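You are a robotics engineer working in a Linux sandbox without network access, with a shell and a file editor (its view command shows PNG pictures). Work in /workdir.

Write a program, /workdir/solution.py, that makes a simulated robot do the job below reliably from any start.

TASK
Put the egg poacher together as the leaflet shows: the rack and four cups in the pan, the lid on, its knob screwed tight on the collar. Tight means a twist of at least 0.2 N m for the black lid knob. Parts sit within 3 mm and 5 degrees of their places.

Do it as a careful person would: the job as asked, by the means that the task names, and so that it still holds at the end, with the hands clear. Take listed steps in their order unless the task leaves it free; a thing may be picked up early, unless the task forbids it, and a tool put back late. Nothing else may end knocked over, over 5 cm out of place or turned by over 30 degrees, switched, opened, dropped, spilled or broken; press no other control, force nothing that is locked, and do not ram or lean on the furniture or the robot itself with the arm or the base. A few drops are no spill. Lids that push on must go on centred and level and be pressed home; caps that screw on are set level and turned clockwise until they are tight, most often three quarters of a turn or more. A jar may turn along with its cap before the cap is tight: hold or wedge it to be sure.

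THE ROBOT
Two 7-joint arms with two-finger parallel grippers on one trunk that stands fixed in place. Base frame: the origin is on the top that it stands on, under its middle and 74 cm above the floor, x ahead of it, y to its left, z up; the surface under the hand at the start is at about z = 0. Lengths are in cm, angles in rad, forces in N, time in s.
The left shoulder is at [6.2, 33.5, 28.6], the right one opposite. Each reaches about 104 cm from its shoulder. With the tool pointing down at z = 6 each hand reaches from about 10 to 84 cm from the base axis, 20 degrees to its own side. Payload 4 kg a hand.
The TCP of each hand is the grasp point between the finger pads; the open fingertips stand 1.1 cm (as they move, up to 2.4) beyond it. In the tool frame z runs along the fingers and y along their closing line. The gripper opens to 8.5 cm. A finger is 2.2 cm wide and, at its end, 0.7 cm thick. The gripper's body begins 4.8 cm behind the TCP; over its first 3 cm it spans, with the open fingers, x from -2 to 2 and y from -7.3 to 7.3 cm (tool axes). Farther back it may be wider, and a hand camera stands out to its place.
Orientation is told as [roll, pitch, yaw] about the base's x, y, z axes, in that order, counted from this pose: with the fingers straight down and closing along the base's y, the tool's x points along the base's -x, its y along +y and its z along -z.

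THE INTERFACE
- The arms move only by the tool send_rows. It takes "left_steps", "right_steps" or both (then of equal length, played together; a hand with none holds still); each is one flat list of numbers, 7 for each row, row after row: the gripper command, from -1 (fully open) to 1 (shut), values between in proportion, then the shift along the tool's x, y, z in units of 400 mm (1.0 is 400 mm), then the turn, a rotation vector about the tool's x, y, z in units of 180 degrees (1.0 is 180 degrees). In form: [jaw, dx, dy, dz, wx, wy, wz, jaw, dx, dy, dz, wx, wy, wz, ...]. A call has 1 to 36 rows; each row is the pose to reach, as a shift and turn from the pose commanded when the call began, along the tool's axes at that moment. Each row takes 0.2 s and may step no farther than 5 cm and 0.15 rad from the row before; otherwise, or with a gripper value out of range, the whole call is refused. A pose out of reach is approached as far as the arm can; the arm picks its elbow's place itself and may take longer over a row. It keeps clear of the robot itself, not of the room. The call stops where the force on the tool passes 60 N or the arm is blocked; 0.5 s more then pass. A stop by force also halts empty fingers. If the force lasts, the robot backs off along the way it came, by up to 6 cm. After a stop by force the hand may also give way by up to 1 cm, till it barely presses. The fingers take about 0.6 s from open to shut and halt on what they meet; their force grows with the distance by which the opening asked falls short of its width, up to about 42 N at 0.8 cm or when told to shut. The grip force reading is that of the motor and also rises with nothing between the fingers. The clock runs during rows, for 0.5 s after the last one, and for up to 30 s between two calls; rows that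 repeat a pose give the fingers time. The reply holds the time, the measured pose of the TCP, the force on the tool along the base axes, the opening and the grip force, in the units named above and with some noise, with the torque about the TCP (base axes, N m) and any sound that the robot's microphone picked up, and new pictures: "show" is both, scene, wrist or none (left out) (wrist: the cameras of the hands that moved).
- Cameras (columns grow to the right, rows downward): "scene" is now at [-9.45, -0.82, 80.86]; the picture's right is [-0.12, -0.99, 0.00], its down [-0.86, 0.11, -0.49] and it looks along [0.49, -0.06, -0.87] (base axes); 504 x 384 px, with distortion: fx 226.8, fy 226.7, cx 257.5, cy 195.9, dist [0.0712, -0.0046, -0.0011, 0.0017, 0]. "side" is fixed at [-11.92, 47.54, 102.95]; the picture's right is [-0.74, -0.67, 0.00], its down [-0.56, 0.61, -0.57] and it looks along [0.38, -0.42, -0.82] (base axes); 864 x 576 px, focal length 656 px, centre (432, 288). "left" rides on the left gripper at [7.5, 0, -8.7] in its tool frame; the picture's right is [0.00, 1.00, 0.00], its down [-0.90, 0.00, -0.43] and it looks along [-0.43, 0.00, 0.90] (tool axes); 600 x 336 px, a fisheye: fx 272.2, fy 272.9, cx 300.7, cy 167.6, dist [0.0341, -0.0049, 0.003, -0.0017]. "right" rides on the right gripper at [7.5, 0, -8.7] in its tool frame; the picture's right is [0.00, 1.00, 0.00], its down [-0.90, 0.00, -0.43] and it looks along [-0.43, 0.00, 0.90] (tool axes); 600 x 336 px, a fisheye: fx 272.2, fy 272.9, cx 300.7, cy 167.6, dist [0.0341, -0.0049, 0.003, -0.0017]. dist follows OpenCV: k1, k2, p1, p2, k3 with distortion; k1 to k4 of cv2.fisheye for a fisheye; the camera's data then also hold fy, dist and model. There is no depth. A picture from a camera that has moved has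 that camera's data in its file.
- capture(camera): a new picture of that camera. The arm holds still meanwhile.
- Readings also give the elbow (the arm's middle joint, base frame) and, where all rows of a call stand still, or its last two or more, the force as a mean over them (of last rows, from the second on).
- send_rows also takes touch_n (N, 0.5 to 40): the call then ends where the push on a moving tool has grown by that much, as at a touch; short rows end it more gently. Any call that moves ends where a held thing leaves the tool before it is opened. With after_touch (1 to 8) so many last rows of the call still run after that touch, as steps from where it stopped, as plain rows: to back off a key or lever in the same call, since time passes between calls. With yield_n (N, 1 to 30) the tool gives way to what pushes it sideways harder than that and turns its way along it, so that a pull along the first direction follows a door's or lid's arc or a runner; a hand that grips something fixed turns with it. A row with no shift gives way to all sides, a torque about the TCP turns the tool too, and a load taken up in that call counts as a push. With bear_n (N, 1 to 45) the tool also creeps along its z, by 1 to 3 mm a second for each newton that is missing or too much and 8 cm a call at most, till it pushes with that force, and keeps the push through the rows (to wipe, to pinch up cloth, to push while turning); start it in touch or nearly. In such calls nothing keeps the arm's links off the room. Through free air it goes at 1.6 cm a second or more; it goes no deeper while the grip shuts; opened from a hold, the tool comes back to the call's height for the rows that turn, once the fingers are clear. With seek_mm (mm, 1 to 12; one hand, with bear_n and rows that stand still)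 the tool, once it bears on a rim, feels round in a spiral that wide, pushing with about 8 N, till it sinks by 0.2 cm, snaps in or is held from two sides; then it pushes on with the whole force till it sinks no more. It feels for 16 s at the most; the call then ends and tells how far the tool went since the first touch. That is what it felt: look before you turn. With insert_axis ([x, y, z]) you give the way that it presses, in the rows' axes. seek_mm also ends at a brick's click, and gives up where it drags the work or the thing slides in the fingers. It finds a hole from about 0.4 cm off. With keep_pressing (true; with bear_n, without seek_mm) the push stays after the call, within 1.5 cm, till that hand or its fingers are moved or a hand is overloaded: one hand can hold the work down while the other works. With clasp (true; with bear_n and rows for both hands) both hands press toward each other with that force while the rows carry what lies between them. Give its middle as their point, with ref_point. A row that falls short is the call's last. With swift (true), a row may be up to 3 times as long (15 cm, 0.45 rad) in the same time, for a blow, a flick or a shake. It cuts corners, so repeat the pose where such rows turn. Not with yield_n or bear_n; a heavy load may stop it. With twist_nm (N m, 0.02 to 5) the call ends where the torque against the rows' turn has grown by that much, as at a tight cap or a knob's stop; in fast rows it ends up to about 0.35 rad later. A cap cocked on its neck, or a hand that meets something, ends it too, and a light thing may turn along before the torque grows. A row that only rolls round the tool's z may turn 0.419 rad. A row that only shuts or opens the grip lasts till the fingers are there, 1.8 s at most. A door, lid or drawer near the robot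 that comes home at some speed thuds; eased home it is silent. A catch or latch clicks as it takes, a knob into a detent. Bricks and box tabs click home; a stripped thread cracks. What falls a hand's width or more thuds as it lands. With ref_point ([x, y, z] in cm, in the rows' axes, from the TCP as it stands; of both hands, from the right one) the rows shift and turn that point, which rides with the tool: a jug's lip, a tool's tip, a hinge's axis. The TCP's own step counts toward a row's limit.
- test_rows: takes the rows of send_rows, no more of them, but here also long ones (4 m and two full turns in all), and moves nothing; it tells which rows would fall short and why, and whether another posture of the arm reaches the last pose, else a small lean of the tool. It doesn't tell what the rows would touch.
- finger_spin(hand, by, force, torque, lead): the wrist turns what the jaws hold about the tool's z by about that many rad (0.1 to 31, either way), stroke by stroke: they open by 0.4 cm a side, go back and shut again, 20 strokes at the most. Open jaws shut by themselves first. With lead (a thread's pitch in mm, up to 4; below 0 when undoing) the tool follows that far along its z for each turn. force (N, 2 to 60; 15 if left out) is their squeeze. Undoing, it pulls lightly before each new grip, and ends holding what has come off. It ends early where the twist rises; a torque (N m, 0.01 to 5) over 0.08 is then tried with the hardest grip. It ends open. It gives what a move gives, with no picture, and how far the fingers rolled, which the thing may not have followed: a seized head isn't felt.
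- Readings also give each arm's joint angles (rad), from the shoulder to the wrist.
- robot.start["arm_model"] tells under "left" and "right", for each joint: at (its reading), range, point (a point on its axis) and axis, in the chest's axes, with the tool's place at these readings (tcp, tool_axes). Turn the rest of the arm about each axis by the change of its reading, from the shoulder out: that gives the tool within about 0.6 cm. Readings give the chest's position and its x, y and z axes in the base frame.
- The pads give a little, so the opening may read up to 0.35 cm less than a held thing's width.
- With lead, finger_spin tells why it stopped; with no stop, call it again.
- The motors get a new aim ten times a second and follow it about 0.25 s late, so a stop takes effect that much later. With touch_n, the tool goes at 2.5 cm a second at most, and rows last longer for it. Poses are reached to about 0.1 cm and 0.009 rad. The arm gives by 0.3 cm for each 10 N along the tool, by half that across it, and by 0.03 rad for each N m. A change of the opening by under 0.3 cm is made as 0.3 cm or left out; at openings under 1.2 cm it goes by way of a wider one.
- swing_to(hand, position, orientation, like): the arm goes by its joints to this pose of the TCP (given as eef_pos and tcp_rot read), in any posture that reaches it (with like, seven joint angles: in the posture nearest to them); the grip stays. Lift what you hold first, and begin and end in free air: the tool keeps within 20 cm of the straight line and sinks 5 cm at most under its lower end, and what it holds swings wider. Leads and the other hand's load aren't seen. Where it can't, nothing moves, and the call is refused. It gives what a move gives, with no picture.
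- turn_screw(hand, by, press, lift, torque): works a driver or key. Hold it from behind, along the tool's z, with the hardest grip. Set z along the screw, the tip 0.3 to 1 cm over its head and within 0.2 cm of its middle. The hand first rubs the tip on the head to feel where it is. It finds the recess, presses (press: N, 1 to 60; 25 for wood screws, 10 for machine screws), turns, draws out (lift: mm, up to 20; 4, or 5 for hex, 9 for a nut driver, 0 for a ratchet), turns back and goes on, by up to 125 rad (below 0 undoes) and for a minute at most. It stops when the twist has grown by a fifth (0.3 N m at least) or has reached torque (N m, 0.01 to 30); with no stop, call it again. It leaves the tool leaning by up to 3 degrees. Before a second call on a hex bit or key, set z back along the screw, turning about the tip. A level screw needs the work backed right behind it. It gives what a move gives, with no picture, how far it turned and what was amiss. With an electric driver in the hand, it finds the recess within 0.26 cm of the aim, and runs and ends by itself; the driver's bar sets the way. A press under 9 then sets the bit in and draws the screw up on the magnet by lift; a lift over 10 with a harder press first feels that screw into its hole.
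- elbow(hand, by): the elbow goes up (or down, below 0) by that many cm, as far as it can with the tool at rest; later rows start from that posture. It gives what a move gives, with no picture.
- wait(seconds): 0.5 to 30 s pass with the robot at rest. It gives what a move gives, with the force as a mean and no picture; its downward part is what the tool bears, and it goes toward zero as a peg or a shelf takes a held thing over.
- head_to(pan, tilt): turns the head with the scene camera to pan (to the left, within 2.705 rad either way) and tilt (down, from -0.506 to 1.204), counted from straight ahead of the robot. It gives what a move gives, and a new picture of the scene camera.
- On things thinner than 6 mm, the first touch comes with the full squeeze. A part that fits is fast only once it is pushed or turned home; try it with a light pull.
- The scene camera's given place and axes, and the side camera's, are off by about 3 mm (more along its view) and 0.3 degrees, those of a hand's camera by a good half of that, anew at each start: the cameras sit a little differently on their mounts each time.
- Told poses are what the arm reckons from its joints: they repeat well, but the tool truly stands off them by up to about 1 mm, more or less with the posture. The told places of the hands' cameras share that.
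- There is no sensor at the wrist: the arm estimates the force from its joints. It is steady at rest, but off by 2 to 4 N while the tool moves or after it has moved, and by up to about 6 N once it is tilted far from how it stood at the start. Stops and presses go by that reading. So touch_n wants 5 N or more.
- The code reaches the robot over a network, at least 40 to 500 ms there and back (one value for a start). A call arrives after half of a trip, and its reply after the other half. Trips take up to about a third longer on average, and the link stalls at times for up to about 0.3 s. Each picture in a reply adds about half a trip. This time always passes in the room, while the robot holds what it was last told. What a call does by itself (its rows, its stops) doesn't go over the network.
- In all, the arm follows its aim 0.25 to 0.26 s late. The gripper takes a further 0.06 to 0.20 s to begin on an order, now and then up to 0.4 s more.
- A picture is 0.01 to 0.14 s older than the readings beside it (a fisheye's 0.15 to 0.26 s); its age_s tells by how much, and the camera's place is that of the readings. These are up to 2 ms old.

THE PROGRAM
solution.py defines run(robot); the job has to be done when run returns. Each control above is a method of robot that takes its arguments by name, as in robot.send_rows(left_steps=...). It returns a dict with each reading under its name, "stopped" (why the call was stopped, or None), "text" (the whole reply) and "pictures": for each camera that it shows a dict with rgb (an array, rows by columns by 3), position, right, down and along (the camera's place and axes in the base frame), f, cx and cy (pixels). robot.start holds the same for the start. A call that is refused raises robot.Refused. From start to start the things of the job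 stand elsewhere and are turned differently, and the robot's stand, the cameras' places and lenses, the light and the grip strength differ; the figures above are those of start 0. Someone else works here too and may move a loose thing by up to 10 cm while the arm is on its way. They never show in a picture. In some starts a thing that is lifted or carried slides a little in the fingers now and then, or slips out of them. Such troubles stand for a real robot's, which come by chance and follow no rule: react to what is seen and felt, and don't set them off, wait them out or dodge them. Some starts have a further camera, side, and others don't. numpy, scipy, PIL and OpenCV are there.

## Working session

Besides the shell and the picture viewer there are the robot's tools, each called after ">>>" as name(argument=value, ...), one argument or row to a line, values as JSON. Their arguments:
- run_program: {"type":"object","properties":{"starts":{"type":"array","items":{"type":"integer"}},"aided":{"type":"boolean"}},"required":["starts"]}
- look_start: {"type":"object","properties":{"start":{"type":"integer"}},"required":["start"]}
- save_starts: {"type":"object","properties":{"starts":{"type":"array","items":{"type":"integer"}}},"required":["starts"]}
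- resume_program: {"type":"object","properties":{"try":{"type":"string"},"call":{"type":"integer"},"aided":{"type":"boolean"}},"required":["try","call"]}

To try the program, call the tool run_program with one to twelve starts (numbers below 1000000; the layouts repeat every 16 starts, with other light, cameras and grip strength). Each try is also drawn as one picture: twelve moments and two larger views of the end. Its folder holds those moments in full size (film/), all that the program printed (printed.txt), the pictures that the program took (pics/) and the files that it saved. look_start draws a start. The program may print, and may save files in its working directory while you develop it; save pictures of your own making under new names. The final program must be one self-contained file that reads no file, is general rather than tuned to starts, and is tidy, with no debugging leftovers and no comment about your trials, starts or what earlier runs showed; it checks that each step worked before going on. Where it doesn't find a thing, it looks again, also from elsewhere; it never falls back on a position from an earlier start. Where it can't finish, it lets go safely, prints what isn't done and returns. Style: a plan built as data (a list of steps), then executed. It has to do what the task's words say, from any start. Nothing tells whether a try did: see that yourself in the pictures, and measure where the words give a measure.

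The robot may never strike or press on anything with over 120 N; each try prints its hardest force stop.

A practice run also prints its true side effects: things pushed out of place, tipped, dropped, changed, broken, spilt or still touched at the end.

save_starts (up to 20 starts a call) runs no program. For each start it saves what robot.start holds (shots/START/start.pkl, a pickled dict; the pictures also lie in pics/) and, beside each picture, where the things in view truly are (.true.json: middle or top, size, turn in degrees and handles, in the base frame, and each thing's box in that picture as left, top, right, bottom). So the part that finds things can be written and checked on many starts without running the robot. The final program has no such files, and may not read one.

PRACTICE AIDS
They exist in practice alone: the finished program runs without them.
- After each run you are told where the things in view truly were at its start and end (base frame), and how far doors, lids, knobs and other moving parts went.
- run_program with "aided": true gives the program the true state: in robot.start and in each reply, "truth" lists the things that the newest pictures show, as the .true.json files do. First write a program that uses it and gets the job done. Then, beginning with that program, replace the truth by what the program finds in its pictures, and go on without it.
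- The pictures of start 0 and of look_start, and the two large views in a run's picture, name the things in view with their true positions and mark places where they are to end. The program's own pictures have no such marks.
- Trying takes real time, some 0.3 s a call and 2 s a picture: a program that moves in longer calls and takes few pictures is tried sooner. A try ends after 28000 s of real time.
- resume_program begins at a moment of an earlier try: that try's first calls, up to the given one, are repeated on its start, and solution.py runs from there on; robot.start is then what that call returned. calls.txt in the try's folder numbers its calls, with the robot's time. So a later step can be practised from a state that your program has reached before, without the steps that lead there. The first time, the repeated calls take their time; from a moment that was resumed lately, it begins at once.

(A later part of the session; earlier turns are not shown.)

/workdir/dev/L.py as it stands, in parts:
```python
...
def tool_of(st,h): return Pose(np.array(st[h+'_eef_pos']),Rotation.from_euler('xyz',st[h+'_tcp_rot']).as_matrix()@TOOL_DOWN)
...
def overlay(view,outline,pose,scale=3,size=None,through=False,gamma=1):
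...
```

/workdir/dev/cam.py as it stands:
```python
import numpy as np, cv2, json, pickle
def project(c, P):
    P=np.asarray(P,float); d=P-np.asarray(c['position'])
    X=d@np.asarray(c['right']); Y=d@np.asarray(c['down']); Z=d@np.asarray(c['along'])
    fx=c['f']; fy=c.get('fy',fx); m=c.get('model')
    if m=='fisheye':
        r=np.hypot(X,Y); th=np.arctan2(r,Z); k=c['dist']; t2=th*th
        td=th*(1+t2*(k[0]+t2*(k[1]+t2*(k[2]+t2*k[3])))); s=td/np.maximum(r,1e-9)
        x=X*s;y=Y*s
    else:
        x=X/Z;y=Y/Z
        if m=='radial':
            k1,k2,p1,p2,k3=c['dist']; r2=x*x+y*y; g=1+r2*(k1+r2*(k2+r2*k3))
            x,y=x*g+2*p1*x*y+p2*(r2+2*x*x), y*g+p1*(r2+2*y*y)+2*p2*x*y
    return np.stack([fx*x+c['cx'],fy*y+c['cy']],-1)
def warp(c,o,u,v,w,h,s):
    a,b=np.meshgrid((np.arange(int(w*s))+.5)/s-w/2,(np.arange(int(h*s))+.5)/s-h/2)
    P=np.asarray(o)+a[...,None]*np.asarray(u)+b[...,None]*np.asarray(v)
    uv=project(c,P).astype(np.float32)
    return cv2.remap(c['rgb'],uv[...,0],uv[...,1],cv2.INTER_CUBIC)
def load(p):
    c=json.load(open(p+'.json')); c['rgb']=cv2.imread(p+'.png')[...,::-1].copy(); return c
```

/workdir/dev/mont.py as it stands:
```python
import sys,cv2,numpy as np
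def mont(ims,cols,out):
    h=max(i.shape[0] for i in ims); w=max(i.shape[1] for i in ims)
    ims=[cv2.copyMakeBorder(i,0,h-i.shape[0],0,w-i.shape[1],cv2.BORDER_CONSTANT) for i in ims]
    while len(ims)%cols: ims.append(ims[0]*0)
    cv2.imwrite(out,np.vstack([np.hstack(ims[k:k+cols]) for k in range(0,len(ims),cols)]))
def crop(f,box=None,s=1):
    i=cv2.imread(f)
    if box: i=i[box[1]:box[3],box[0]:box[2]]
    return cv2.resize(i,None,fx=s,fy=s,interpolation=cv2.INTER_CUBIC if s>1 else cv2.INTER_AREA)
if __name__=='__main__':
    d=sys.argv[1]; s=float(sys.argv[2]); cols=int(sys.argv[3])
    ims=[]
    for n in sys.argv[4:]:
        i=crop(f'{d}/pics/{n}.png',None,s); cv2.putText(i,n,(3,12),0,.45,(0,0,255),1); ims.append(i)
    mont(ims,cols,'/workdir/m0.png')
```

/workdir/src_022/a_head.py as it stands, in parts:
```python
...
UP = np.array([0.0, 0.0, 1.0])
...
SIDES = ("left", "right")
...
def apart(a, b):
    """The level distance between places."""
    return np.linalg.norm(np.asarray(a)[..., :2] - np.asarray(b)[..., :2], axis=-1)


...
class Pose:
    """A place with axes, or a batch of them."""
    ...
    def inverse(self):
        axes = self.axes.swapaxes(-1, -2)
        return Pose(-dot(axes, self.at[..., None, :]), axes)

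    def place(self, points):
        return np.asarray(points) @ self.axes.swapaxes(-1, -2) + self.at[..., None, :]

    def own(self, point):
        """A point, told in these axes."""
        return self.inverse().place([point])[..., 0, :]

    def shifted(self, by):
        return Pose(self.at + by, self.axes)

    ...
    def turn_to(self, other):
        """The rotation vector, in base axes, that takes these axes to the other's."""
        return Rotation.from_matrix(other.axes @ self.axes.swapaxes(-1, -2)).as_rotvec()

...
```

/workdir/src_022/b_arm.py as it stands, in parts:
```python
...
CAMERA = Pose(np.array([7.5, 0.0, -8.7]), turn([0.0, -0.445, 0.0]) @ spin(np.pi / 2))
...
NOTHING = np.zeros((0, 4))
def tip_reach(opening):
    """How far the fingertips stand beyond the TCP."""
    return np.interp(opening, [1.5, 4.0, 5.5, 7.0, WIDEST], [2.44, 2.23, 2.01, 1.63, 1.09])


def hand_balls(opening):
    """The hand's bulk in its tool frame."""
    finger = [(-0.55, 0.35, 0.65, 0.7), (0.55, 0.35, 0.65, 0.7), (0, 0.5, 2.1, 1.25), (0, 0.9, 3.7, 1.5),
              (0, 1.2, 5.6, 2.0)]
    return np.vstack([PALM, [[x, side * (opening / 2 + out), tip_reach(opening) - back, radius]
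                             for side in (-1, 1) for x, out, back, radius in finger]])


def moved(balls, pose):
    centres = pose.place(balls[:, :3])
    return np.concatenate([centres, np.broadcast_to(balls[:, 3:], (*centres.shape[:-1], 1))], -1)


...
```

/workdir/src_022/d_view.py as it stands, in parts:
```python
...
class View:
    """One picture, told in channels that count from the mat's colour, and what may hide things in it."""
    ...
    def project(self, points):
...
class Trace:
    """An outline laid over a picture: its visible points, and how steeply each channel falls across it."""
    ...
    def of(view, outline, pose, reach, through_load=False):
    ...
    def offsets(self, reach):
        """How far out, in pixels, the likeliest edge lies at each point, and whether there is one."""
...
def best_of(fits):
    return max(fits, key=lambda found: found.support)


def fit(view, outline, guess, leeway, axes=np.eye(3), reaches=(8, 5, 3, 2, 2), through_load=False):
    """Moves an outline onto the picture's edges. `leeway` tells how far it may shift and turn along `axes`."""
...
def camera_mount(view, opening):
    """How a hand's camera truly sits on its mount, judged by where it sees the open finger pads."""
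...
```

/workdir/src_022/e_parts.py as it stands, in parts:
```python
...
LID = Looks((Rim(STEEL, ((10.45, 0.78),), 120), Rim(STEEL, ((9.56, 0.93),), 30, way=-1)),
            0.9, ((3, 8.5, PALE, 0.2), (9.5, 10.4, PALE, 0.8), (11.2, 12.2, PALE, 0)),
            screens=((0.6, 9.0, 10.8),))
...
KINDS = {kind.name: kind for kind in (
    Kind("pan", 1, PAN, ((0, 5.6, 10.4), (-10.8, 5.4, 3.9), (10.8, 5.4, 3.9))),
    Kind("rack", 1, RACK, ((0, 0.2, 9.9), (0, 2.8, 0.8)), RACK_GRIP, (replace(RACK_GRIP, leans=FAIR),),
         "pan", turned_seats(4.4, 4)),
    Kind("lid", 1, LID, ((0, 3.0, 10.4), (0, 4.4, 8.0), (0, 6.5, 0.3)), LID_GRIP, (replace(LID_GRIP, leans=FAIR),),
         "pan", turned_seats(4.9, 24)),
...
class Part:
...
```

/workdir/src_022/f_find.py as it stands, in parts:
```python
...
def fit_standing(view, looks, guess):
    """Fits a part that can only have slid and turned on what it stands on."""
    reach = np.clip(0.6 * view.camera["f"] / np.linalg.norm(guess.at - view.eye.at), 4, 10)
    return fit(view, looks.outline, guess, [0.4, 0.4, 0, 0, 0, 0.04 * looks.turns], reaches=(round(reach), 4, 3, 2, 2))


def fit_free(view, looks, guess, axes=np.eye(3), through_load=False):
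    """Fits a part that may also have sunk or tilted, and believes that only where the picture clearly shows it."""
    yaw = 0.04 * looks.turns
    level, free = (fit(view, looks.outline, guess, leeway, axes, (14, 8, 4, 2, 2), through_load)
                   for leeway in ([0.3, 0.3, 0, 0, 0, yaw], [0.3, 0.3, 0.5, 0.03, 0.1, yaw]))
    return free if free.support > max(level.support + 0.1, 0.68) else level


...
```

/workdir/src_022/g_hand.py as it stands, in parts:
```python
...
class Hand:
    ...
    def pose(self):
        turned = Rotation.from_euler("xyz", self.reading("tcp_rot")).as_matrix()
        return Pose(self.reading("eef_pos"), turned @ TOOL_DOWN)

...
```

```bash
cd /workdir/runs/023_start152; sed -n 225,284p calls.txt | tr '\n' ';' ; echo; ls pics | grep png | tr '\n' ' '; cat pics/298_right.json
```

```text
225 385.1 s swing_to;226 388.9 s swing_to;227 390.4 s send_rows;228 391.7 s wait;229 392.0 s capture;230 394.3 s send_rows;231 397.7 s send_rows;232 399.0 s wait;233 399.3 s capture;234 400.4 s send_rows;235 402.7 s send_rows;236 404.6 s send_rows;237 406.0 s send_rows;238 407.3 s wait;239 407.6 s capture;240 409.2 s send_rows;241 413.0 s swing_to;242 414.2 s send_rows;243 415.4 s wait;244 415.7 s capture;245 416.9 s send_rows;246 418.2 s wait;247 420.9 s send_rows;248 422.1 s send_rows;249 423.1 s swing_to;250 424.3 s send_rows;251 425.6 s wait;252 425.9 s capture;253 427.1 s send_rows;254 428.4 s wait;255 431.2 s send_rows;256 432.4 s send_rows;257 433.6 s send_rows;258 434.9 s wait;259 435.2 s capture;260 436.4 s send_rows;261 437.7 s wait;262 440.5 s send_rows;263 441.6 s send_rows;264 444.1 s swing_to;265 448.3 s send_rows;266 449.4 s send_rows;267 450.6 s wait;268 454.0 s send_rows;269 455.2 s send_rows;270 456.8 s send_rows;271 458.2 s send_rows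;272 461.3 s swing_to;273 462.6 s send_rows;274 464.1 s wait;275 464.4 s capture;276 473.5 s swing_to;277 474.7 s wait;278 475.0 s capture;279 480.1 s swing_to;280 481.4 s wait;281 481.6 s capture;282 490.8 s swing_to;283 492.1 s wait;284 492.4 s capture;
000_left.png 000_right.png 000_scene.png 000_side.png 002_scene.png 004_right.png 006_left.png 008_side.png 015_scene.png 017_right.png 019_left.png 021_side.png 026_right.png 031_left.png 038_left.png 045_left.png 051_left.png 061_left.png 066_left.png 073_left.png 080_left.png 086_left.png 095_left.png 102_right.png 108_right.png 115_right.png 120_right.png 130_right.png 134_right.png 143_left.png 149_left.png 155_left.png 164_left.png 168_left.png 174_left.png 181_left.png 186_left.png 195_left.png 199_left.png 203_left.png 210_right.png 216_right.png 221_right.png 230_right.png 236_left.png 240_left.png 247_left.png 252_left.png 261_left.png 266_right.png 270_right.png 277_right.png 282_right.png 291_right.png 298_right.png 315_right.png 319_right.png 322_right.png 325_right.png 331_right.png 337_right.png 342_right.png 351_right.png 363_right.png {"position": [29.04, 3.97, 23.94], "right": [0.5053, 0.8629, 0.0016], "down": [0.7807, -0.4579, 0.4253], "along": [0.3677, -0.2137, -0.905], "f": 272.2, "cx": 300.7, "cy": 167.6, "fy": 272.9, "dist": [0.0341, -0.0049, 0.003, -0.0017], "model": "fisheye", "age_s": 0.201}
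```

```bash
cd /workdir/runs/023_start152; python3 -c "
import cv2,numpy as np
n=['266','270','277','282','291','298','331','337','342','351','363']
ims=[]
for k in n:
    im=cv2.imread(f'pics/{k}_right.png')[110:336,160:440]; im=cv2.resize(im,None,fx=1.5,fy=1.5,interpolation=cv2.INTER_CUBIC); cv2.putText(im,k,(5,20),0,.7,(0,255,255),2); ims.append(im)
ims.append(0*ims[0])
cv2.imwrite('/workdir/dev/k152.png',np.vstack([np.hstack(ims[i:i+4]) for i in (0,4,8)]))"
```

```text
(no output)
```

View /workdir/dev/k152.png

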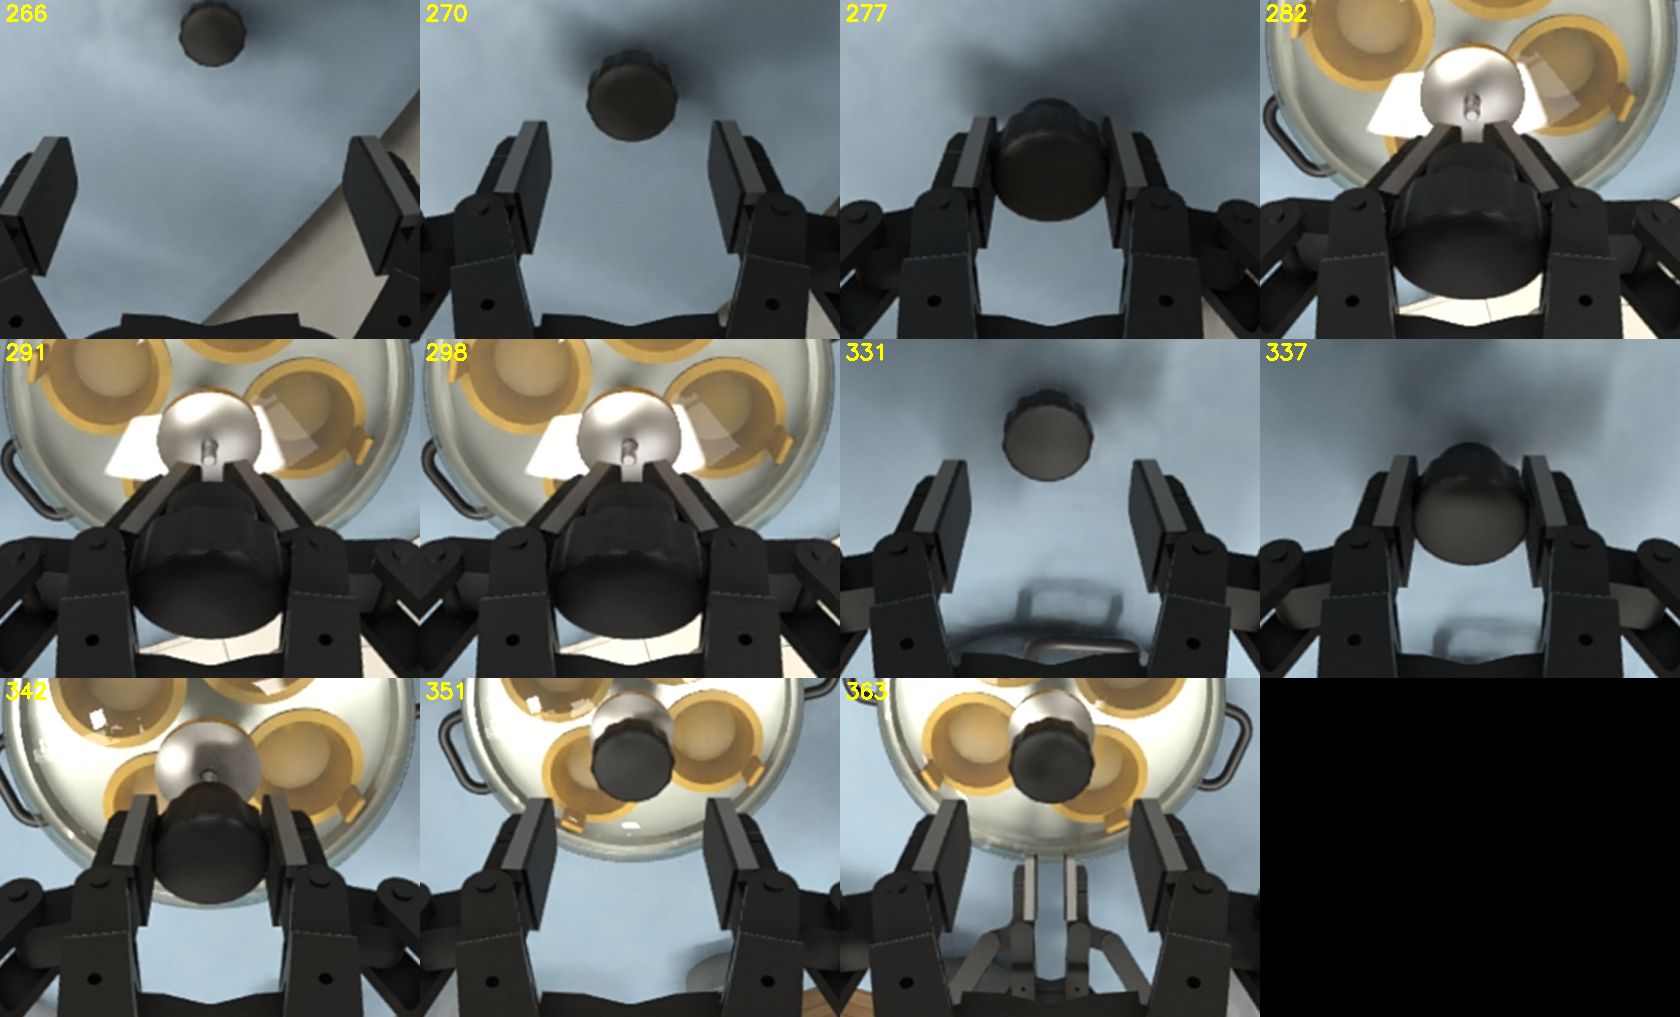

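```bash
cd /workdir/runs/023_start155; ls pics | grep png | tail -12 | tr '\n' ' '; python3 -c "
import cv2,numpy as np,glob
n=sorted(glob.glob('pics/*.png'))[-8:]
ims=[]
for k in n:
    im=cv2.imread(k)[90:316,160:440]; im=cv2.resize(im,None,fx=1.5,fy=1.5,interpolation=cv2.INTER_CUBIC); cv2.putText(im,k[5:],(5,20),0,.7,(0,255,255),2); ims.append(im)
cv2.imwrite('/workdir/dev/k155.png',np.vstack([np.hstack(ims[i:i+4]) for i in (0,4)]))"; sed -n 255,300p calls.txt | tr '\n' ';'
```

```text
253_right.png 258_right.png 264_right.png 270_right.png 278_right.png 283_right.png 288_right.png 294_right.png 300_right.png 313_right.png 326_right.png 337_left.png 255 385.1 s send_rows;256 386.3 s send_rows;257 387.4 s wait;258 387.5 s capture;259 388.8 s send_rows;260 392.3 s swing_to;261 393.3 s send_rows;262 394.4 s wait;263 394.5 s capture;264 395.4 s send_rows;265 396.5 s wait;266 398.2 s send_rows;267 409.7 s send_rows;268 410.5 s send_rows;269 411.6 s wait;270 412.7 s send_rows;271 413.7 s send_rows;272 415.1 s swing_to;273 416.1 s send_rows;274 417.2 s wait;275 417.3 s capture;276 418.2 s send_rows;277 419.3 s wait;278 420.5 s send_rows;279 438.1 s send_rows;280 438.9 s send_rows;281 440.0 s wait;282 441.2 s send_rows;283 442.4 s send_rows;284 443.8 s send_rows;285 444.8 s send_rows;286 445.9 s wait;287 446.0 s capture;288 455.2 s swing_to;289 456.2 s send_rows;290 457.2 s send_rows;291 458.3 s wait;292 460.7 s send_rows;293 461.9 s send_rows;294 465.4 s swing_to;295 467.0 s send_rows;296 468.1 s wait;297 468.2 s capture;298 469.2 s send_rows;299 470.9 s send_rows;300 472.9 s send_rows;
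```

View /workdir/dev/k155.png

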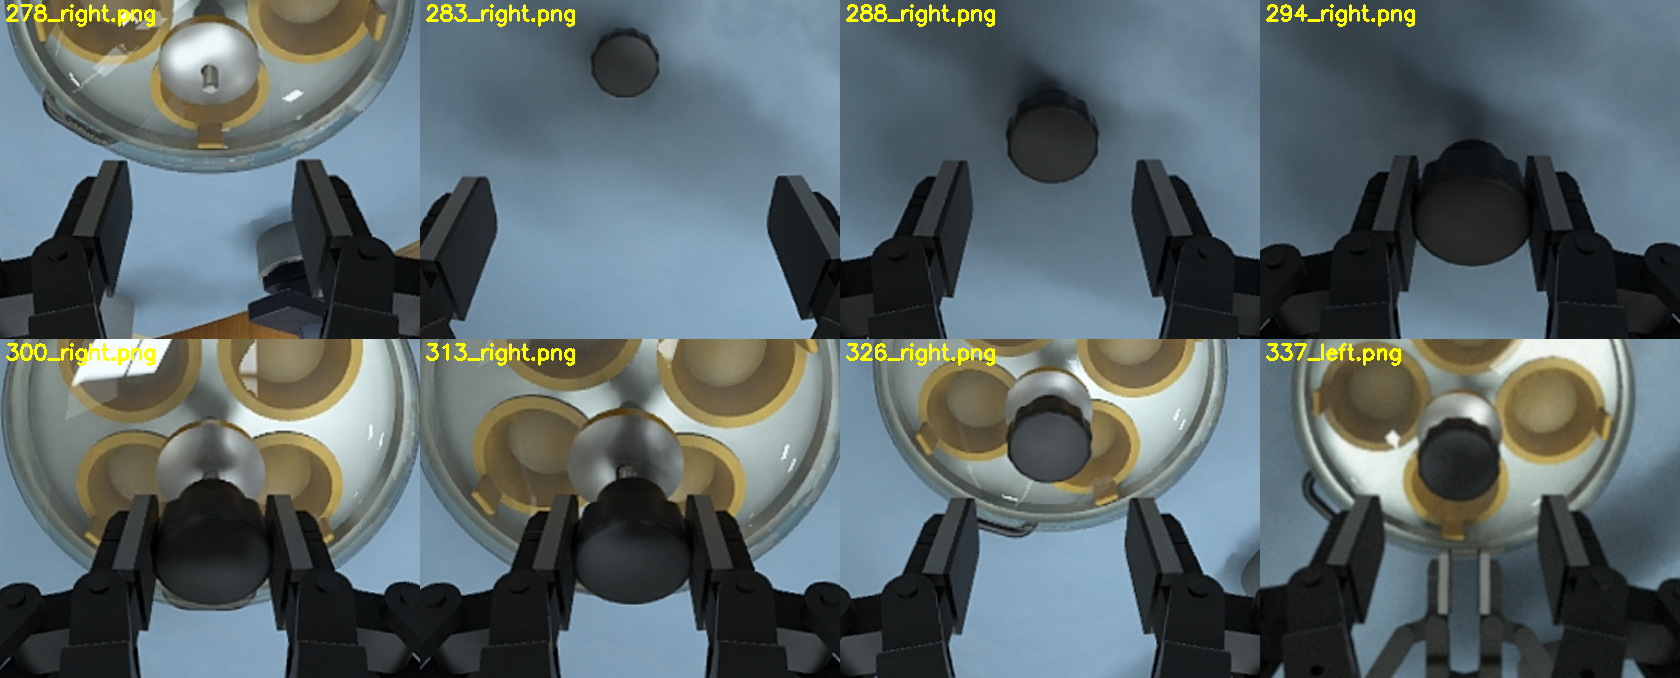

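```bash
cd /workdir/dev; export OMP_NUM_THREADS=1 OPENBLAS_NUM_THREADS=1; cat L.py | head -30
cat > t67.py <<'EOF'
from L import *
import json,glob
d='/workdir/runs/023_start155/pics/'
def pic(f):
    p=json.load(open(f[:-4]+'.json')); p['rgb']=cv2.imread(f)[...,::-1]; return p
for f in sorted(glob.glob(d+'*_right.png')):
    m=camera_mount(View(pic(f),NOTHING),8.52); print(f[-13:],'%.2f'%m.support,m.pose.at.round(3)) if m.support>.6 else 0
EOF
python3 t67.py
```

```text
import glob,json,pickle,sys,time
sys.path.insert(0,'/workdir/dev')
exec(''.join(open(f).read() for f in sorted(glob.glob('/workdir/src/[a-z]_*.py'))))
from cam import load
from mont import mont
np.set_printoptions(precision=2,suppress=True,linewidth=160)
def start(s): return pickle.load(open(f'/workdir/shots/{s}/start.pkl','rb'))
def truth(s):
    T={}
    for f in glob.glob(f'/workdir/shots/{s}/pics/*.true.json'):
        for t in json.load(open(f))['things']: T[(t['name'],tuple(t['centre']))]=t
    return [dict(t,kind=t['name'].split()[-1]) for t in T.values() if 'poach' in t['name'] or ' lid ' in t['name']]
def arms(st):
    chest=Pose(np.array(st['chest position']),np.array(st['chest axes']).T)
    return {h:Arm(st['arm_model'][h],chest) for h in SIDES}
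def records(run):
    R=pickle.load(open(f'/workdir/runs/{run}/rec.pkl','rb'))
    for r in R: r['pic']['rgb']=cv2.imdecode(r['pic']['rgb'],1); r['run']=run
    return R
def tool_of(st,h): return Pose(np.array(st[h+'_eef_pos']),Rotation.from_euler('xyz',st[h+'_tcp_rot']).as_matrix()@TOOL_DOWN)
def outlines(): return {k:v.looks.outline for k,v in KINDS.items()}
def overlay(view,outline,pose,scale=3,size=None,through=False,gamma=1):
    t=Trace.of(view,outline,pose,2,through); px=view.project(t.points) if t else []; o,f=t.offsets(2) if t else ([],[])
    im=np.ascontiguousarray(np.asarray(view.camera['rgb'])[...,::-1])
    if gamma!=1: im=(255*(im/255.)**gamma).astype('uint8')
    if not len(px): px=view.project(pose.at[None]); o=[]
    lo,hi=px.min(0)-10,px.max(0)+10
    if size: scale=size/max(hi-lo); c=(lo+hi)/2; lo=c-size/scale/2; hi=c+size/scale/2
    M=np.array([[scale,0,-lo[0]*scale],[0,scale,-lo[1]*scale]]); im=cv2.warpAffine(im,M,tuple(np.round((hi-lo)*scale).astype(int).tolist()),flags=cv2.INTER_CUBIC)
    for p,oo,ff in zip(px,o,f): cv2.circle(im,tuple(np.round((p-lo)*scale*16).astype(int).tolist()),20,(0,255,0) if ff and abs(oo)<1.2 else (0,0,255),-1,cv2.LINE_AA,4)
000_right.png 0.88 [-0.05 -0.02  0.13]
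004_right.png 0.85 [-0.05 -0.03  0.14]
024_right.png 1.00 [-0.04 -0.03  0.1 ]
028_right.png 1.00 [-0.04 -0.03  0.15]
061_right.png 0.94 [-0.04 -0.03  0.15]
219_right.png 1.00 [-0.04 -0.03  0.13]
222_right.png 1.00 [-0.04 -0.03  0.14]
253_right.png 1.00 [-0.04 -0.03  0.1 ]
283_right.png 1.00 [-0.04 -0.02  0.18]
```

```bash
cd /workdir/dev; export OMP_NUM_THREADS=1 OPENBLAS_NUM_THREADS=1
cat > t67.py <<'EOF'
from L import *
import json,glob
d='/workdir/runs/023_start155/pics/'
def pic(f):
    p=json.load(open(f[:-4]+'.json')); p['rgb']=cv2.imread(f)[...,::-1]; return p
mount=camera_mount(View(pic(d+'024_right.png'),NOTHING),8.52).pose
ims=[]
for n,w,held in (('264',4,'collar'),('270',4,'collar'),('278',5.2,None),('294',3.55,'knob'),('300',3.55,'knob'),('313',3.55,'knob'),('326',4.8,None)):
    p=pic(d+n+'_right.png'); tool=View(p,NOTHING).eye@CAMERA.inverse()
    v=View(p,moved(hand_balls(w),tool),mount); s=f'{n} tool {tool.at} lean {np.pi-tool.tilt:.2f}'
    if held:
        k=KINDS[held]; g=k.grip; at=tool.at+tool.axes[:,2]*tip_reach(w)-(g.contact-g.depth)*UP
        f=fit_free(v,k.looks,Pose(at),tool.axes,through_load=True); v.held=Part(k,f.pose)
        s+=f' | {held} {f.pose.at} tilt {f.pose.tilt:.2f} own {tool.own(f.pose.at)} sup {f.support:.2f}'
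        ims.append(overlay(v,k.looks.outline,f.pose,size=400,through=True,gamma=.5) if 0 else None)
    if n not in('264','294'):
        f=fit_standing(v,LID,Pose(np.array([30.4,-15.5,4.9]))); s+=f' | lid {f.pose.at} sup {f.support:.2f} doubt {f.doubt:.2f}'
    print(s)
EOF
python3 t67.py; cd ../runs; for d in 023*; do awk -v d=$d '{if($4=="send_rows" && $2-p>7) printf "%s call %s %.1f\n",d,$1,$2-p; p=$2}' $d/calls.txt; done
```

```text
264 tool [ 16.18 -49.33   4.5 ] lean 0.31 | collar [ 16.13 -49.26   2.11] tilt 0.00 own [0.65 0.   2.31] sup 0.97
270 tool [ 30.49 -15.7   14.89] lean 0.30 | collar [ 30.42 -15.65  12.5 ] tilt 0.00 own [0.64 0.01 2.31] sup 0.89 | lid [ 30.34 -15.6    4.9 ] sup 0.74 doubt 0.03
278 tool [ 30.51 -15.73  17.6 ] lean 0.31 | lid [ 30.35 -15.54   4.9 ] sup 0.86 doubt 0.02
294 tool [ 24.24 -62.46   4.9 ] lean 0.01 | knob [ 24.07 -62.58   2.23] tilt 0.03 own [ 0.21 -0.02  2.67] sup 0.85
300 tool [ 30.26 -15.51  15.13] lean 0.01 | knob [ 30.28 -15.6   12.27] tilt 0.00 own [ 0.09 -0.02  2.87] sup 0.57 | lid [ 30.32 -15.57   4.9 ] sup 0.80 doubt 0.02
313 tool [ 30.16 -15.29  14.47] lean 0.08 | knob [ 30.21 -15.41  11.82] tilt 0.02 own [ 0.34 -0.01  2.63] sup 0.86 | lid [ 30.45 -15.64   4.9 ] sup 0.70 doubt 0.02
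326 tool [ 30.35 -15.69  19.76] lean 0.11 | lid [ 30.49 -15.59   4.9 ] sup 0.79 doubt 0.02
023_start152 call 325 8.2
023_start154 call 326 8.7
023_start155 call 267 11.5
023_start155 call 279 17.6
023_start156 call 336 7.6
023_start157 call 296 8.5
023_start157 call 308 8.5
023_start162 call 282 7.9
023_start162 call 288 9.8
023_start162 call 294 8.2
```

```bash
cd /workdir/dev; export OMP_NUM_THREADS=1 OPENBLAS_NUM_THREADS=1
cat > t68.py <<'EOF'
from L import *
import json,glob,inspect
d='/workdir/runs/023_start155/pics/'
def pic(f):
    p=json.load(open(f[:-4]+'.json')); p['rgb']=cv2.imread(f)[...,::-1]; return p
mount=camera_mount(View(pic(d+'024_right.png'),NOTHING),8.52).pose
ims=[]; k=KINDS['knob']; g=k.grip; w=3.55
for n in ('294','300','313'):
    p=pic(d+n+'_right.png'); tool=View(p,NOTHING).eye@CAMERA.inverse()
    v=View(p,moved(hand_balls(w),tool),mount)
    guess=Pose(tool.place([[0.21,-0.02,2.67]])[0])
    for lee in ([0.3,0.3,0,0,0,0],[0.3,0.3,0.5,0.03,0.1,0],[0.5,0.3,0.5,0.03,0.3,0]):
        f=fit(v,k.looks.outline,guess,lee,tool.axes,(14,8,4,2,2),True)
        print(n,lee,'own',tool.own(f.pose.at),'rot',tool.axes.T@guess.turn_to(f.pose),'sup %.2f close %.2f doubt %.2f'%(f.support,f.closeness,f.doubt))
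        t=Trace.of(v,k.looks.outline,f.pose,2,True); px=v.project(t.points); o,fo=t.offsets(2)
        im=(255*(p['rgb'][...,::-1]/255.)**.5).astype('uint8'); lo=np.array([245,165]); sc=4
        im=cv2.warpAffine(im,np.array([[sc,0,-lo[0]*sc],[0,sc,-lo[1]*sc]],float),(450,450),flags=cv2.INTER_CUBIC)
        for q,oo,ff in zip(px,o,fo): cv2.circle(im,tuple(np.round((q-lo)*sc).astype(int).tolist()),2,(0,255,0) if ff and abs(oo)<1.2 else (0,0,255),-1)
        ims.append(im)
cv2.imwrite('k155b.png',np.vstack([np.hstack(ims[i:i+3]) for i in (0,3,6)]))
EOF
python3 t68.py
```

```text
294 [0.3, 0.3, 0, 0, 0, 0] own [ 0.2  -0.02  2.67] rot [0. 0. 0.] sup 0.84 close 0.70 doubt 0.02
294 [0.3, 0.3, 0.5, 0.03, 0.1, 0] own [ 0.22 -0.02  2.66] rot [ 0.    0.02 -0.  ] sup 0.85 close 0.71 doubt 0.04
294 [0.5, 0.3, 0.5, 0.03, 0.3, 0] own [ 0.23 -0.01  2.68] rot [ 0.    0.06 -0.  ] sup 0.86 close 0.75 doubt 0.05
300 [0.3, 0.3, 0, 0, 0, 0] own [ 0.19 -0.    2.67] rot [0. 0. 0.] sup 0.79 close 0.63 doubt 0.02
300 [0.3, 0.3, 0.5, 0.03, 0.1, 0] own [ 0.5  -0.01  2.17] rot [ 0.01  0.06 -0.  ] sup 0.74 close 0.52 doubt 0.06
300 [0.5, 0.3, 0.5, 0.03, 0.3, 0] own [ 0.5  -0.01  2.16] rot [ 0.01  0.05 -0.  ] sup 0.71 close 0.49 doubt 0.06
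313 [0.3, 0.3, 0, 0, 0, 0] own [ 0.29 -0.01  2.67] rot [0. 0. 0.] sup 0.86 close 0.68 doubt 0.02
313 [0.3, 0.3, 0.5, 0.03, 0.1, 0] own [ 0.35 -0.01  2.62] rot [-0.    0.03  0.  ] sup 0.86 close 0.77 doubt 0.05
313 [0.5, 0.3, 0.5, 0.03, 0.3, 0] own [ 0.38 -0.01  2.61] rot [-0.    0.07  0.  ] sup 0.89 close 0.77 doubt 0.07
```

View /workdir/dev/k155b.png

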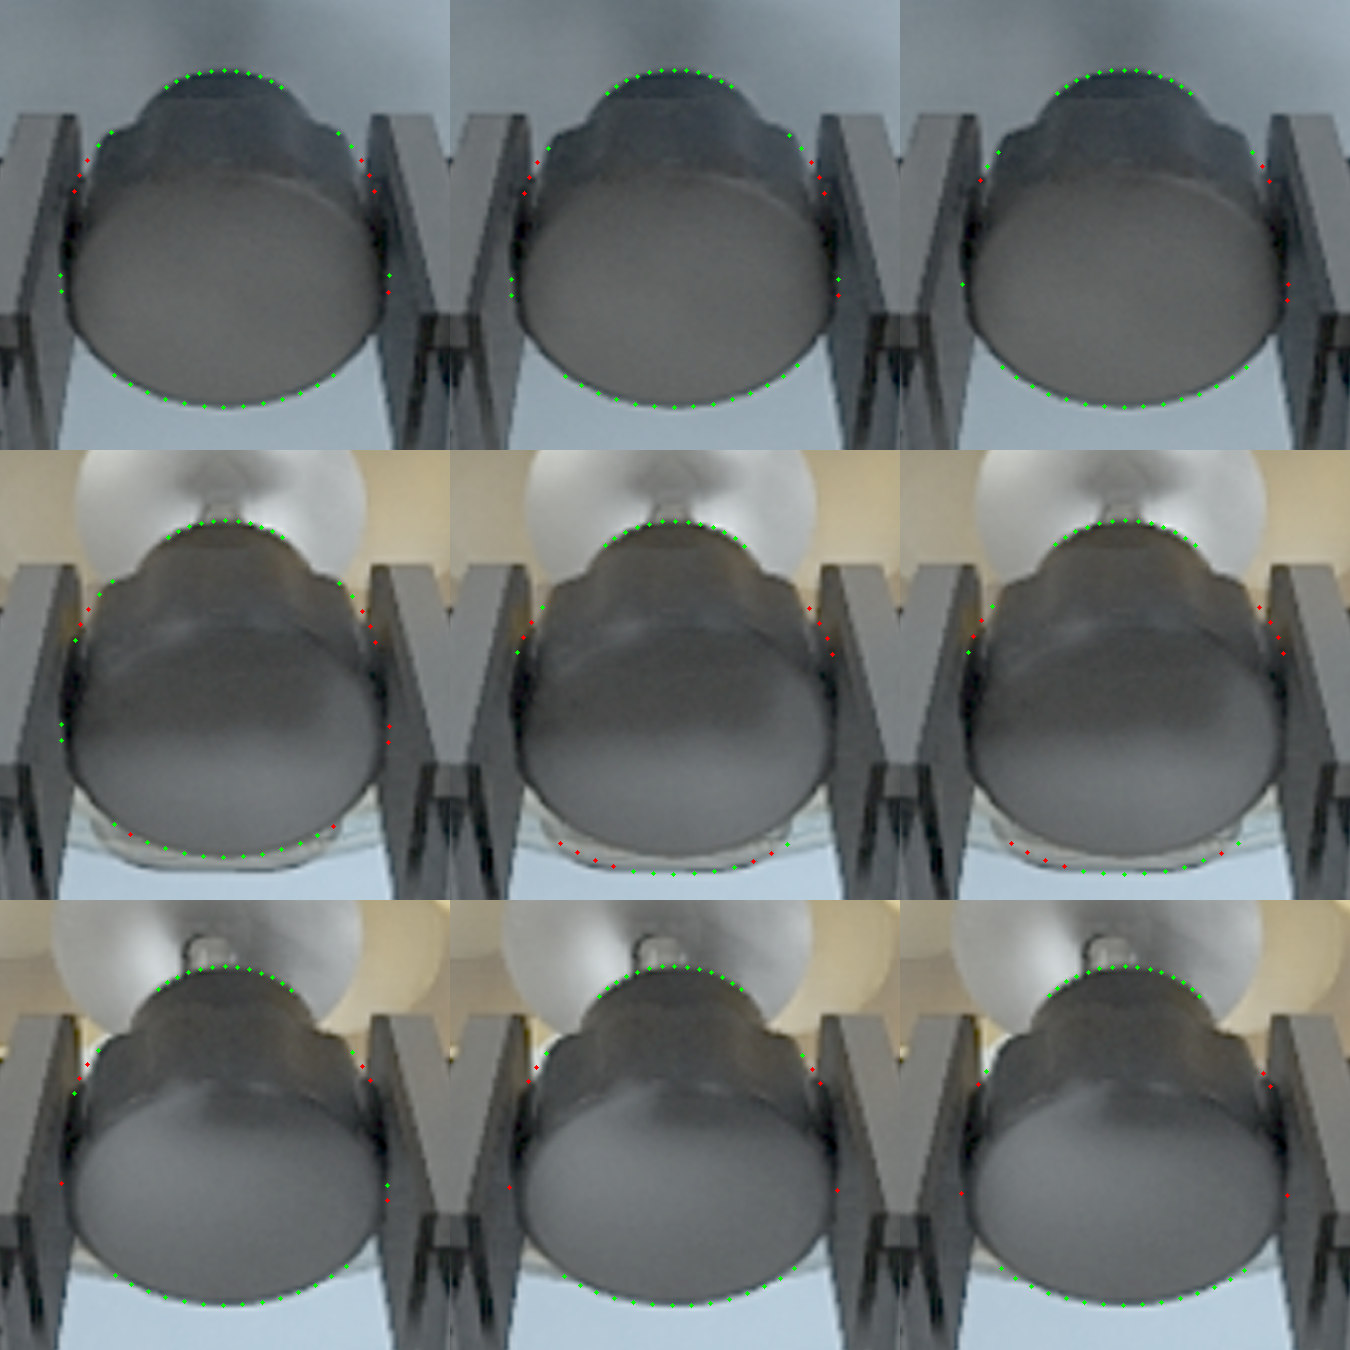

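```bash
cd /workdir/dev; cat w_log.py | head -90; cat w_cmp.py | head -120; grep -l "fit_free" t*.py
```

```text
# ======== dev wrapper: logging
import pickle, time as _time
REC = []
LOG = open("log.txt", "w")
def log(*a):
    print(*a, file=LOG, flush=True)
np.set_printoptions(precision=2, suppress=True, linewidth=200)
_call = Rig.call
def call(self, control, **a):
    try:
        r = _call(self, control, **a)
    except Setback as e:
        log("REFUSED", control, str(e)[:300], a.get("like") and (np.array(a["like"]), np.array(self.state[a["hand"] + "_joint angles"]))); raise
    self.n = getattr(self, "n", 0) + 1
    side = a.get("hand") or next((k[:-6] for k in a if k.endswith("_steps")), None)
    if side:
        self.side = side
        g = {k: v for k, v in a.items() if k in ("touch_n", "twist_nm")}
        extra = np.abs(np.array(a["like"]) - r[side + "_joint angles"]).max().round(2) if "like" in a else len(a[side + "_steps"]) // 7
        log(self.n, r["time_s"], control[:5], side[0], extra, g or "", r[side + "_eef_pos"], r[side + "_tcp_rot"], "w", r[side + "_gripper_width"], r[side + "_grasp_force"],
            "F", r[side + "_wrist_force"], "Mz", r[side + "_moment"][2], (r["stopped"] or "")[:90], {k: v for k, v in r.items() if "sound" in k or "hear" in k} or "")
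    elif control == "wait" and getattr(self, "side", None) and getattr(self, "screwing", 0):
        log(self.n, "   rest Mz", r[self.side + "_moment"][2], "F", r["left_wrist_force"], r["right_wrist_force"])
    if control == "capture":
        self.truth = r.get("truth")
        self.keep(a["camera"], r["pictures"][a["camera"]])
    return r
def keep(self, cam, p):
    J = self.job
    REC.append(dict(n=getattr(self, "n", 0), cam=cam, pic={**p, "rgb": cv2.imencode(".png", np.asarray(p["rgb"]))[1]}, truth=self.truth, tags=[],
                    state={k: v for k, v in self.state.items() if k not in ("pictures", "text", "truth")},
                    loads={h.side: (h.load.part.kind.name, h.load.grasp.at, h.load.grasp.axes) for h in J.hands if h.load}))
Rig.call, Rig.keep = call, keep
_init = Job.__init__
def init(self, robot):
    _init(self, robot); self.rig.job = self; self.rig.truth = robot.start.get("truth")
    for cam, p in robot.start["pictures"].items(): self.rig.keep(cam, p)
Job.__init__ = init
_carry = carry_out
def carry_out(job, step):
    log("=====", step.what, job.rig.state["time_s"])
    job.rig.screwing = "screw" in step.what
    return _carry(job, step)
_sinit = Setback.__init__
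def sinit(self, *a):
    _sinit(self, *a); log("!!!!! SETBACK", *a)
Setback.__init__ = sinit
_run = run
def run(robot):
    t0 = _time.time()
    try:
        _run(robot)
    finally:
        pickle.dump(REC, open("rec.pkl", "wb")); print("real s", round(_time.time() - t0), "sim", REC[-1]["state"]["time_s"])
def true_of(rig, kind, near):
    T = [t for t in rig.truth or () if t["name"].split()[-1] == kind.name and ("poach" in t["name"] or " lid " in t["name"])]
    if not T: return None
    t = min(T, key=lambda t: apart(t["centre"], near.at))
    period = {"pan": np.pi, "rack": np.pi / 2, "cup": 2 * np.pi}.get(kind.name)
    yaw = near.yaw + (wrap(np.radians(t["yaw"]) - near.yaw, period) if period else 0)
    p = Pose(np.array([*t["centre"][:2], t["centre"][2] - kind.top / 2]), spin(yaw)); p.t = t
    return p


# ======== dev wrapper: beliefs against the truth (logging only)
JOB = []
_init2 = Job.__init__
def init2(self, robot):
    _init2(self, robot); JOB.append(self)
Job.__init__ = init2
def compare(what, part, extra=""):
    p = true_of(JOB[0].rig, part.kind, part.pose)
    if p is None:
        log("   ", what, part.kind.name, part.pose.at, "NOT IN TRUTH", extra); return
    REC[-1]["tags"].append((what, part.kind.name, p.at, p.yaw))
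    log("   ", what, part.kind.name, "true", p.at, "belief-true", part.pose.at - p.at, "yaw", round(float(np.degrees(wrap(part.pose.yaw - p.yaw))), 1),
        "tilt", round(float(np.degrees(part.pose.tilt)), 1), "/", p.t["tilt"], extra)
FITS = []
def logged(f):
    def g(*a, **k):
        r = f(*a, **k); FITS.append(f"({r.shown:.2f} {r.support:.2f} {r.doubt:.2f})"); return r
    return g
fit_standing, fit_free = logged(fit_standing), logged(fit_free)
def watch(cls, name, pick):
    f = getattr(cls, name)
    def g(self, *a, **k):
        FITS.clear(); part = pick(*a)
        before = part.pose.at
        try:
            return f(self, *a, **k)
        finally:
            compare(name, part, f"moved {part.pose.at - before} fits " + " ".join(FITS))
    setattr(cls, name, g)
watch(Layout, "track", lambda part, *a: part)
watch(Layout, "confirm", lambda part, *a: part)
watch(Job, "gauge", lambda hand: hand.load.part)
def watch_found(name):
    f = getattr(Layout, name)
    def g(self, *a):
        old = list(self.parts); f(self, *a)
        log("   ", name, [(p.kind.name, p.pose.at.round(1).tolist()) for p in self.parts if p not in old], "lacking", [k.name for k in self.lacking()])
    setattr(Layout, name, g)
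watch_found("discover")
_locate = Quest.near
def locate(quest, place):
    self, part = quest.layout, quest.part
    f = _locate(quest, place); mid = f.pose.place([part.kind.top / 2 * UP])[0]
    T = [t for r in REC[-3:] for t in r["truth"] or () if t["name"].split()[-1] == part.kind.name and ("poach" in t["name"] or " lid " in t["name"])]
    t = min(T, key=lambda t: np.linalg.norm(t["centre"] - mid)) if T else None
    REC[-1]["tags"].append(("locate", part.kind.name, place, [(p.kind.name, p.pose.at, p.pose.axes, p.state, p is part) for p in self.parts]))
    log("    locate", part.kind.name, "near", place, "support %.2f" % f.support, "mid", mid, "tilt/yaw", np.degrees([f.pose.tilt, f.pose.yaw]).round(), "true", t and (t["centre"], t["tilt"], t["yaw"]))
    return f
Quest.near = locate
_take = Job.take
def take(self, ways):
    h = _take(self, ways); log("    took", h.load.part.kind.name, "grip", h.load.grip.width, "reads", h.width, h.reading("grasp_force"), "lean %.2f" % (np.pi - h.pose.tilt), "tilt %.2f" % h.load.part.pose.tilt); return h
Job.take = take
_lower = Job.lower
def lower(self, hand, target):
    s = _lower(self, hand, target); log("    lowered", target.at, "tilt %.2f" % target.tilt, "short %.2f" % s); return s
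Job.lower = lower
t22.py
t23.py
t40.py
t41.py
t48.py
t50.py
t67.py
```

```bash
cd /workdir/dev; export OMP_NUM_THREADS=1 OPENBLAS_NUM_THREADS=1
cat > t69.py <<'EOF'
from L import *
import os
out=[]
for d in sorted(glob.glob('/workdir/runs/0*_start*')):
    run=os.path.basename(d)
    if int(run[:3])<13 or not os.path.exists(d+'/rec.pkl'): continue
    try: R=pickle.load(open(d+'/rec.pkl','rb'))
    except Exception: continue
    mounts={}
    for r in R:
        h=r['cam']
        if h not in SIDES: continue
        w=r['state'][h+'_gripper_width']; tags=[t for t in r['tags'] if t[0]=='gauge']
        need=w>8.3 and (h not in mounts or mounts[h].support<.97)
        if not(need or tags and h in r.get('loads',{})): continue
        pic=dict(r['pic'],rgb=cv2.imdecode(r['pic']['rgb'],1))
        if need:
            m=camera_mount(View(pic,NOTHING),w); mounts[h]=best_of([m,mounts.get(h,m)]); continue
        name,at,axes=r['loads'][h]; tool=tool_of(r['state'],h); g=tool@Pose(at,axes).inverse()
        t=min([t for t in r['truth'] if t['name'].split()[-1]==name and ('poach' in t['name'] or ' lid ' in t['name'])],key=lambda t:apart(t['centre'],g.at))
        out.append(dict(run=run,n=r['n'],name=name,pic=r['pic'],w=w,tool=(tool.at,tool.axes),guess=(g.at,g.axes),mount=mounts[h].pose.at,true=t))
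pickle.dump(out,open('gauge.pkl','wb')); print(len(out))
EOF
time python3 t69.py
```

```text
1585
real	0m51.111s
user	0m46.200s
sys	0m3.485s
```

```bash
cd /workdir/dev; export OMP_NUM_THREADS=1 OPENBLAS_NUM_THREADS=1
cat > t70.py <<'EOF'
from L import *
G=pickle.load(open('gauge.pkl','rb'))
def old(view, looks, guess, axes=np.eye(3), through_load=False):
    yaw = 0.04 * looks.turns
    level, free = (fit(view, looks.outline, guess, leeway, axes, (14, 8, 4, 2, 2), through_load)
                   for leeway in ([0.3, 0.3, 0, 0, 0, yaw], [0.3, 0.3, 0.5, 0.03, 0.1, yaw]))
    return free if free.support > max(level.support + 0.1, 0.68) else level
def new(view, looks, guess, axes=np.eye(3), through_load=False):
    yaw = 0.04 * looks.turns
    level, free = (best_of(fit(view, looks.outline, guess, leeway, axes, reaches, through_load) for reaches in ((14, 8, 4, 2, 2),(5,3,2,2)))
                   for leeway in ([0.3, 0.3, 0, 0, 0, yaw], [0.3, 0.3, 0.5, 0.03, 0.1, yaw]))
    return free if free.support > max(level.support + 0.1, 0.68) else level
def gauge(c,ff):
    tool,g,k=Pose(*c['tool']),Pose(*c['guess']),KINDS[c['name']]
    view=View(dict(c['pic'],rgb=cv2.imdecode(c['pic']['rgb'],1)),moved(hand_balls(c['w']),tool),Pose(c['mount']))
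    res=[]
    for f in ff:
        fits=(f(view,k.looks,g.shifted(s*tool.axes[:,0]),tool.axes,True) for s in (0,-.8,.8,-1.6,1.6))
        found=next(fits)
        if found.support<.7: found=best_of([found,*fits])
        p=found.pose if found.support>.5 else g
        e=p.place([k.top/2*UP])[0]-c['true']['centre']; res.append([np.hypot(*e[:2]),e[2],found.support,np.degrees(p.tilt)])
    return res
if __name__=='__main__':
    from multiprocessing import Pool
    def w(i): return gauge(G[i],(old,new))
    R=np.array(Pool(2).map(w,range(len(G)))); np.save('g70.npy',R)
    for name in ('rack','cup','lid','collar','knob'):
        m=np.array([c['name']==name for c in G])
        for j in (0,1): print(name,m.sum(),'old new'.split()[j],'xy',np.percentile(R[m,j,0],[50,90,99,100]),'z',np.percentile(R[m,j,1],[0,1,50,99,100]),'n>0.2:',(R[m,j,0]>.2).sum(),'n|z|>.35',(abs(R[m,j,1])>.35).sum())
    for c,r in zip(G,R):
        if abs(r[0,0]-r[1,0])>.1 or abs(r[0,1]-r[1,1])>.2: print(c['run'],c['n'],c['name'],r[0],r[1],c['true']['tilt'])
EOF
time python3 t70.py
```

```text
rack 201 old xy [0.08 0.14 0.19 0.21] z [-0.19 -0.09  0.    0.15  0.23] n>0.2: 2 n|z|>.35 0
rack 201 new xy [0.08 0.14 0.19 0.21] z [-0.19 -0.09  0.    0.15  0.23] n>0.2: 2 n|z|>.35 0
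cup 816 old xy [0.09 0.17 0.26 0.63] z [-0.22 -0.11  0.01  0.33  5.96] n>0.2: 38 n|z|>.35 8
cup 816 new xy [0.09 0.17 0.26 0.63] z [-0.22 -0.12  0.01  0.33  5.96] n>0.2: 37 n|z|>.35 8
lid 181 old xy [0.1  0.17 0.3  1.01] z [-0.21 -0.08  0.03  0.27  0.38] n>0.2: 5 n|z|>.35 2
lid 181 new xy [0.1  0.17 0.22 0.25] z [-0.06 -0.05  0.03  0.21  0.23] n>0.2: 4 n|z|>.35 0
collar 222 old xy [0.09 0.17 0.28 0.46] z [-0.37 -0.09  0.01  0.4   0.53] n>0.2: 16 n|z|>.35 5
collar 222 new xy [0.09 0.17 0.28 0.46] z [-0.37 -0.09  0.01  0.4   0.53] n>0.2: 16 n|z|>.35 5
knob 165 old xy [0.1  0.19 0.29 0.35] z [-0.09 -0.07  0.02  0.23  0.27] n>0.2: 14 n|z|>.35 0
knob 165 new xy [0.1  0.19 0.29 0.35] z [-0.09 -0.07  0.01  0.23  0.27] n>0.2: 14 n|z|>.35 0
014_start12 249 lid [ 0.06 -0.01  0.57  0.08] [0.18 0.23 0.71 0.73] 0
014_start3 191 lid [0.12 0.25 0.44 0.24] [0.15 0.04 0.68 0.72] 0
016_start21 472 lid [0.1  0.38 0.46 0.1 ] [0.07 0.15 0.77 0.14] 0
017_start75 227 lid [ 0.27 -0.21  0.7   3.03] [0.21 0.05 0.78 0.71] 0
018_start95 250 lid [0.09 0.36 0.5  0.18] [0.11 0.08 0.72 0.56] 0
021_start133 231 lid [ 0.38 -0.16  0.75  3.49] [0.15 0.12 0.85 0.88] 0
021_start137 281 lid [1.01 0.06 0.77 3.77] [0.25 0.11 0.77 0.67] 1
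real	1m8.356s
user	1m58.785s
sys	0m7.928s
```

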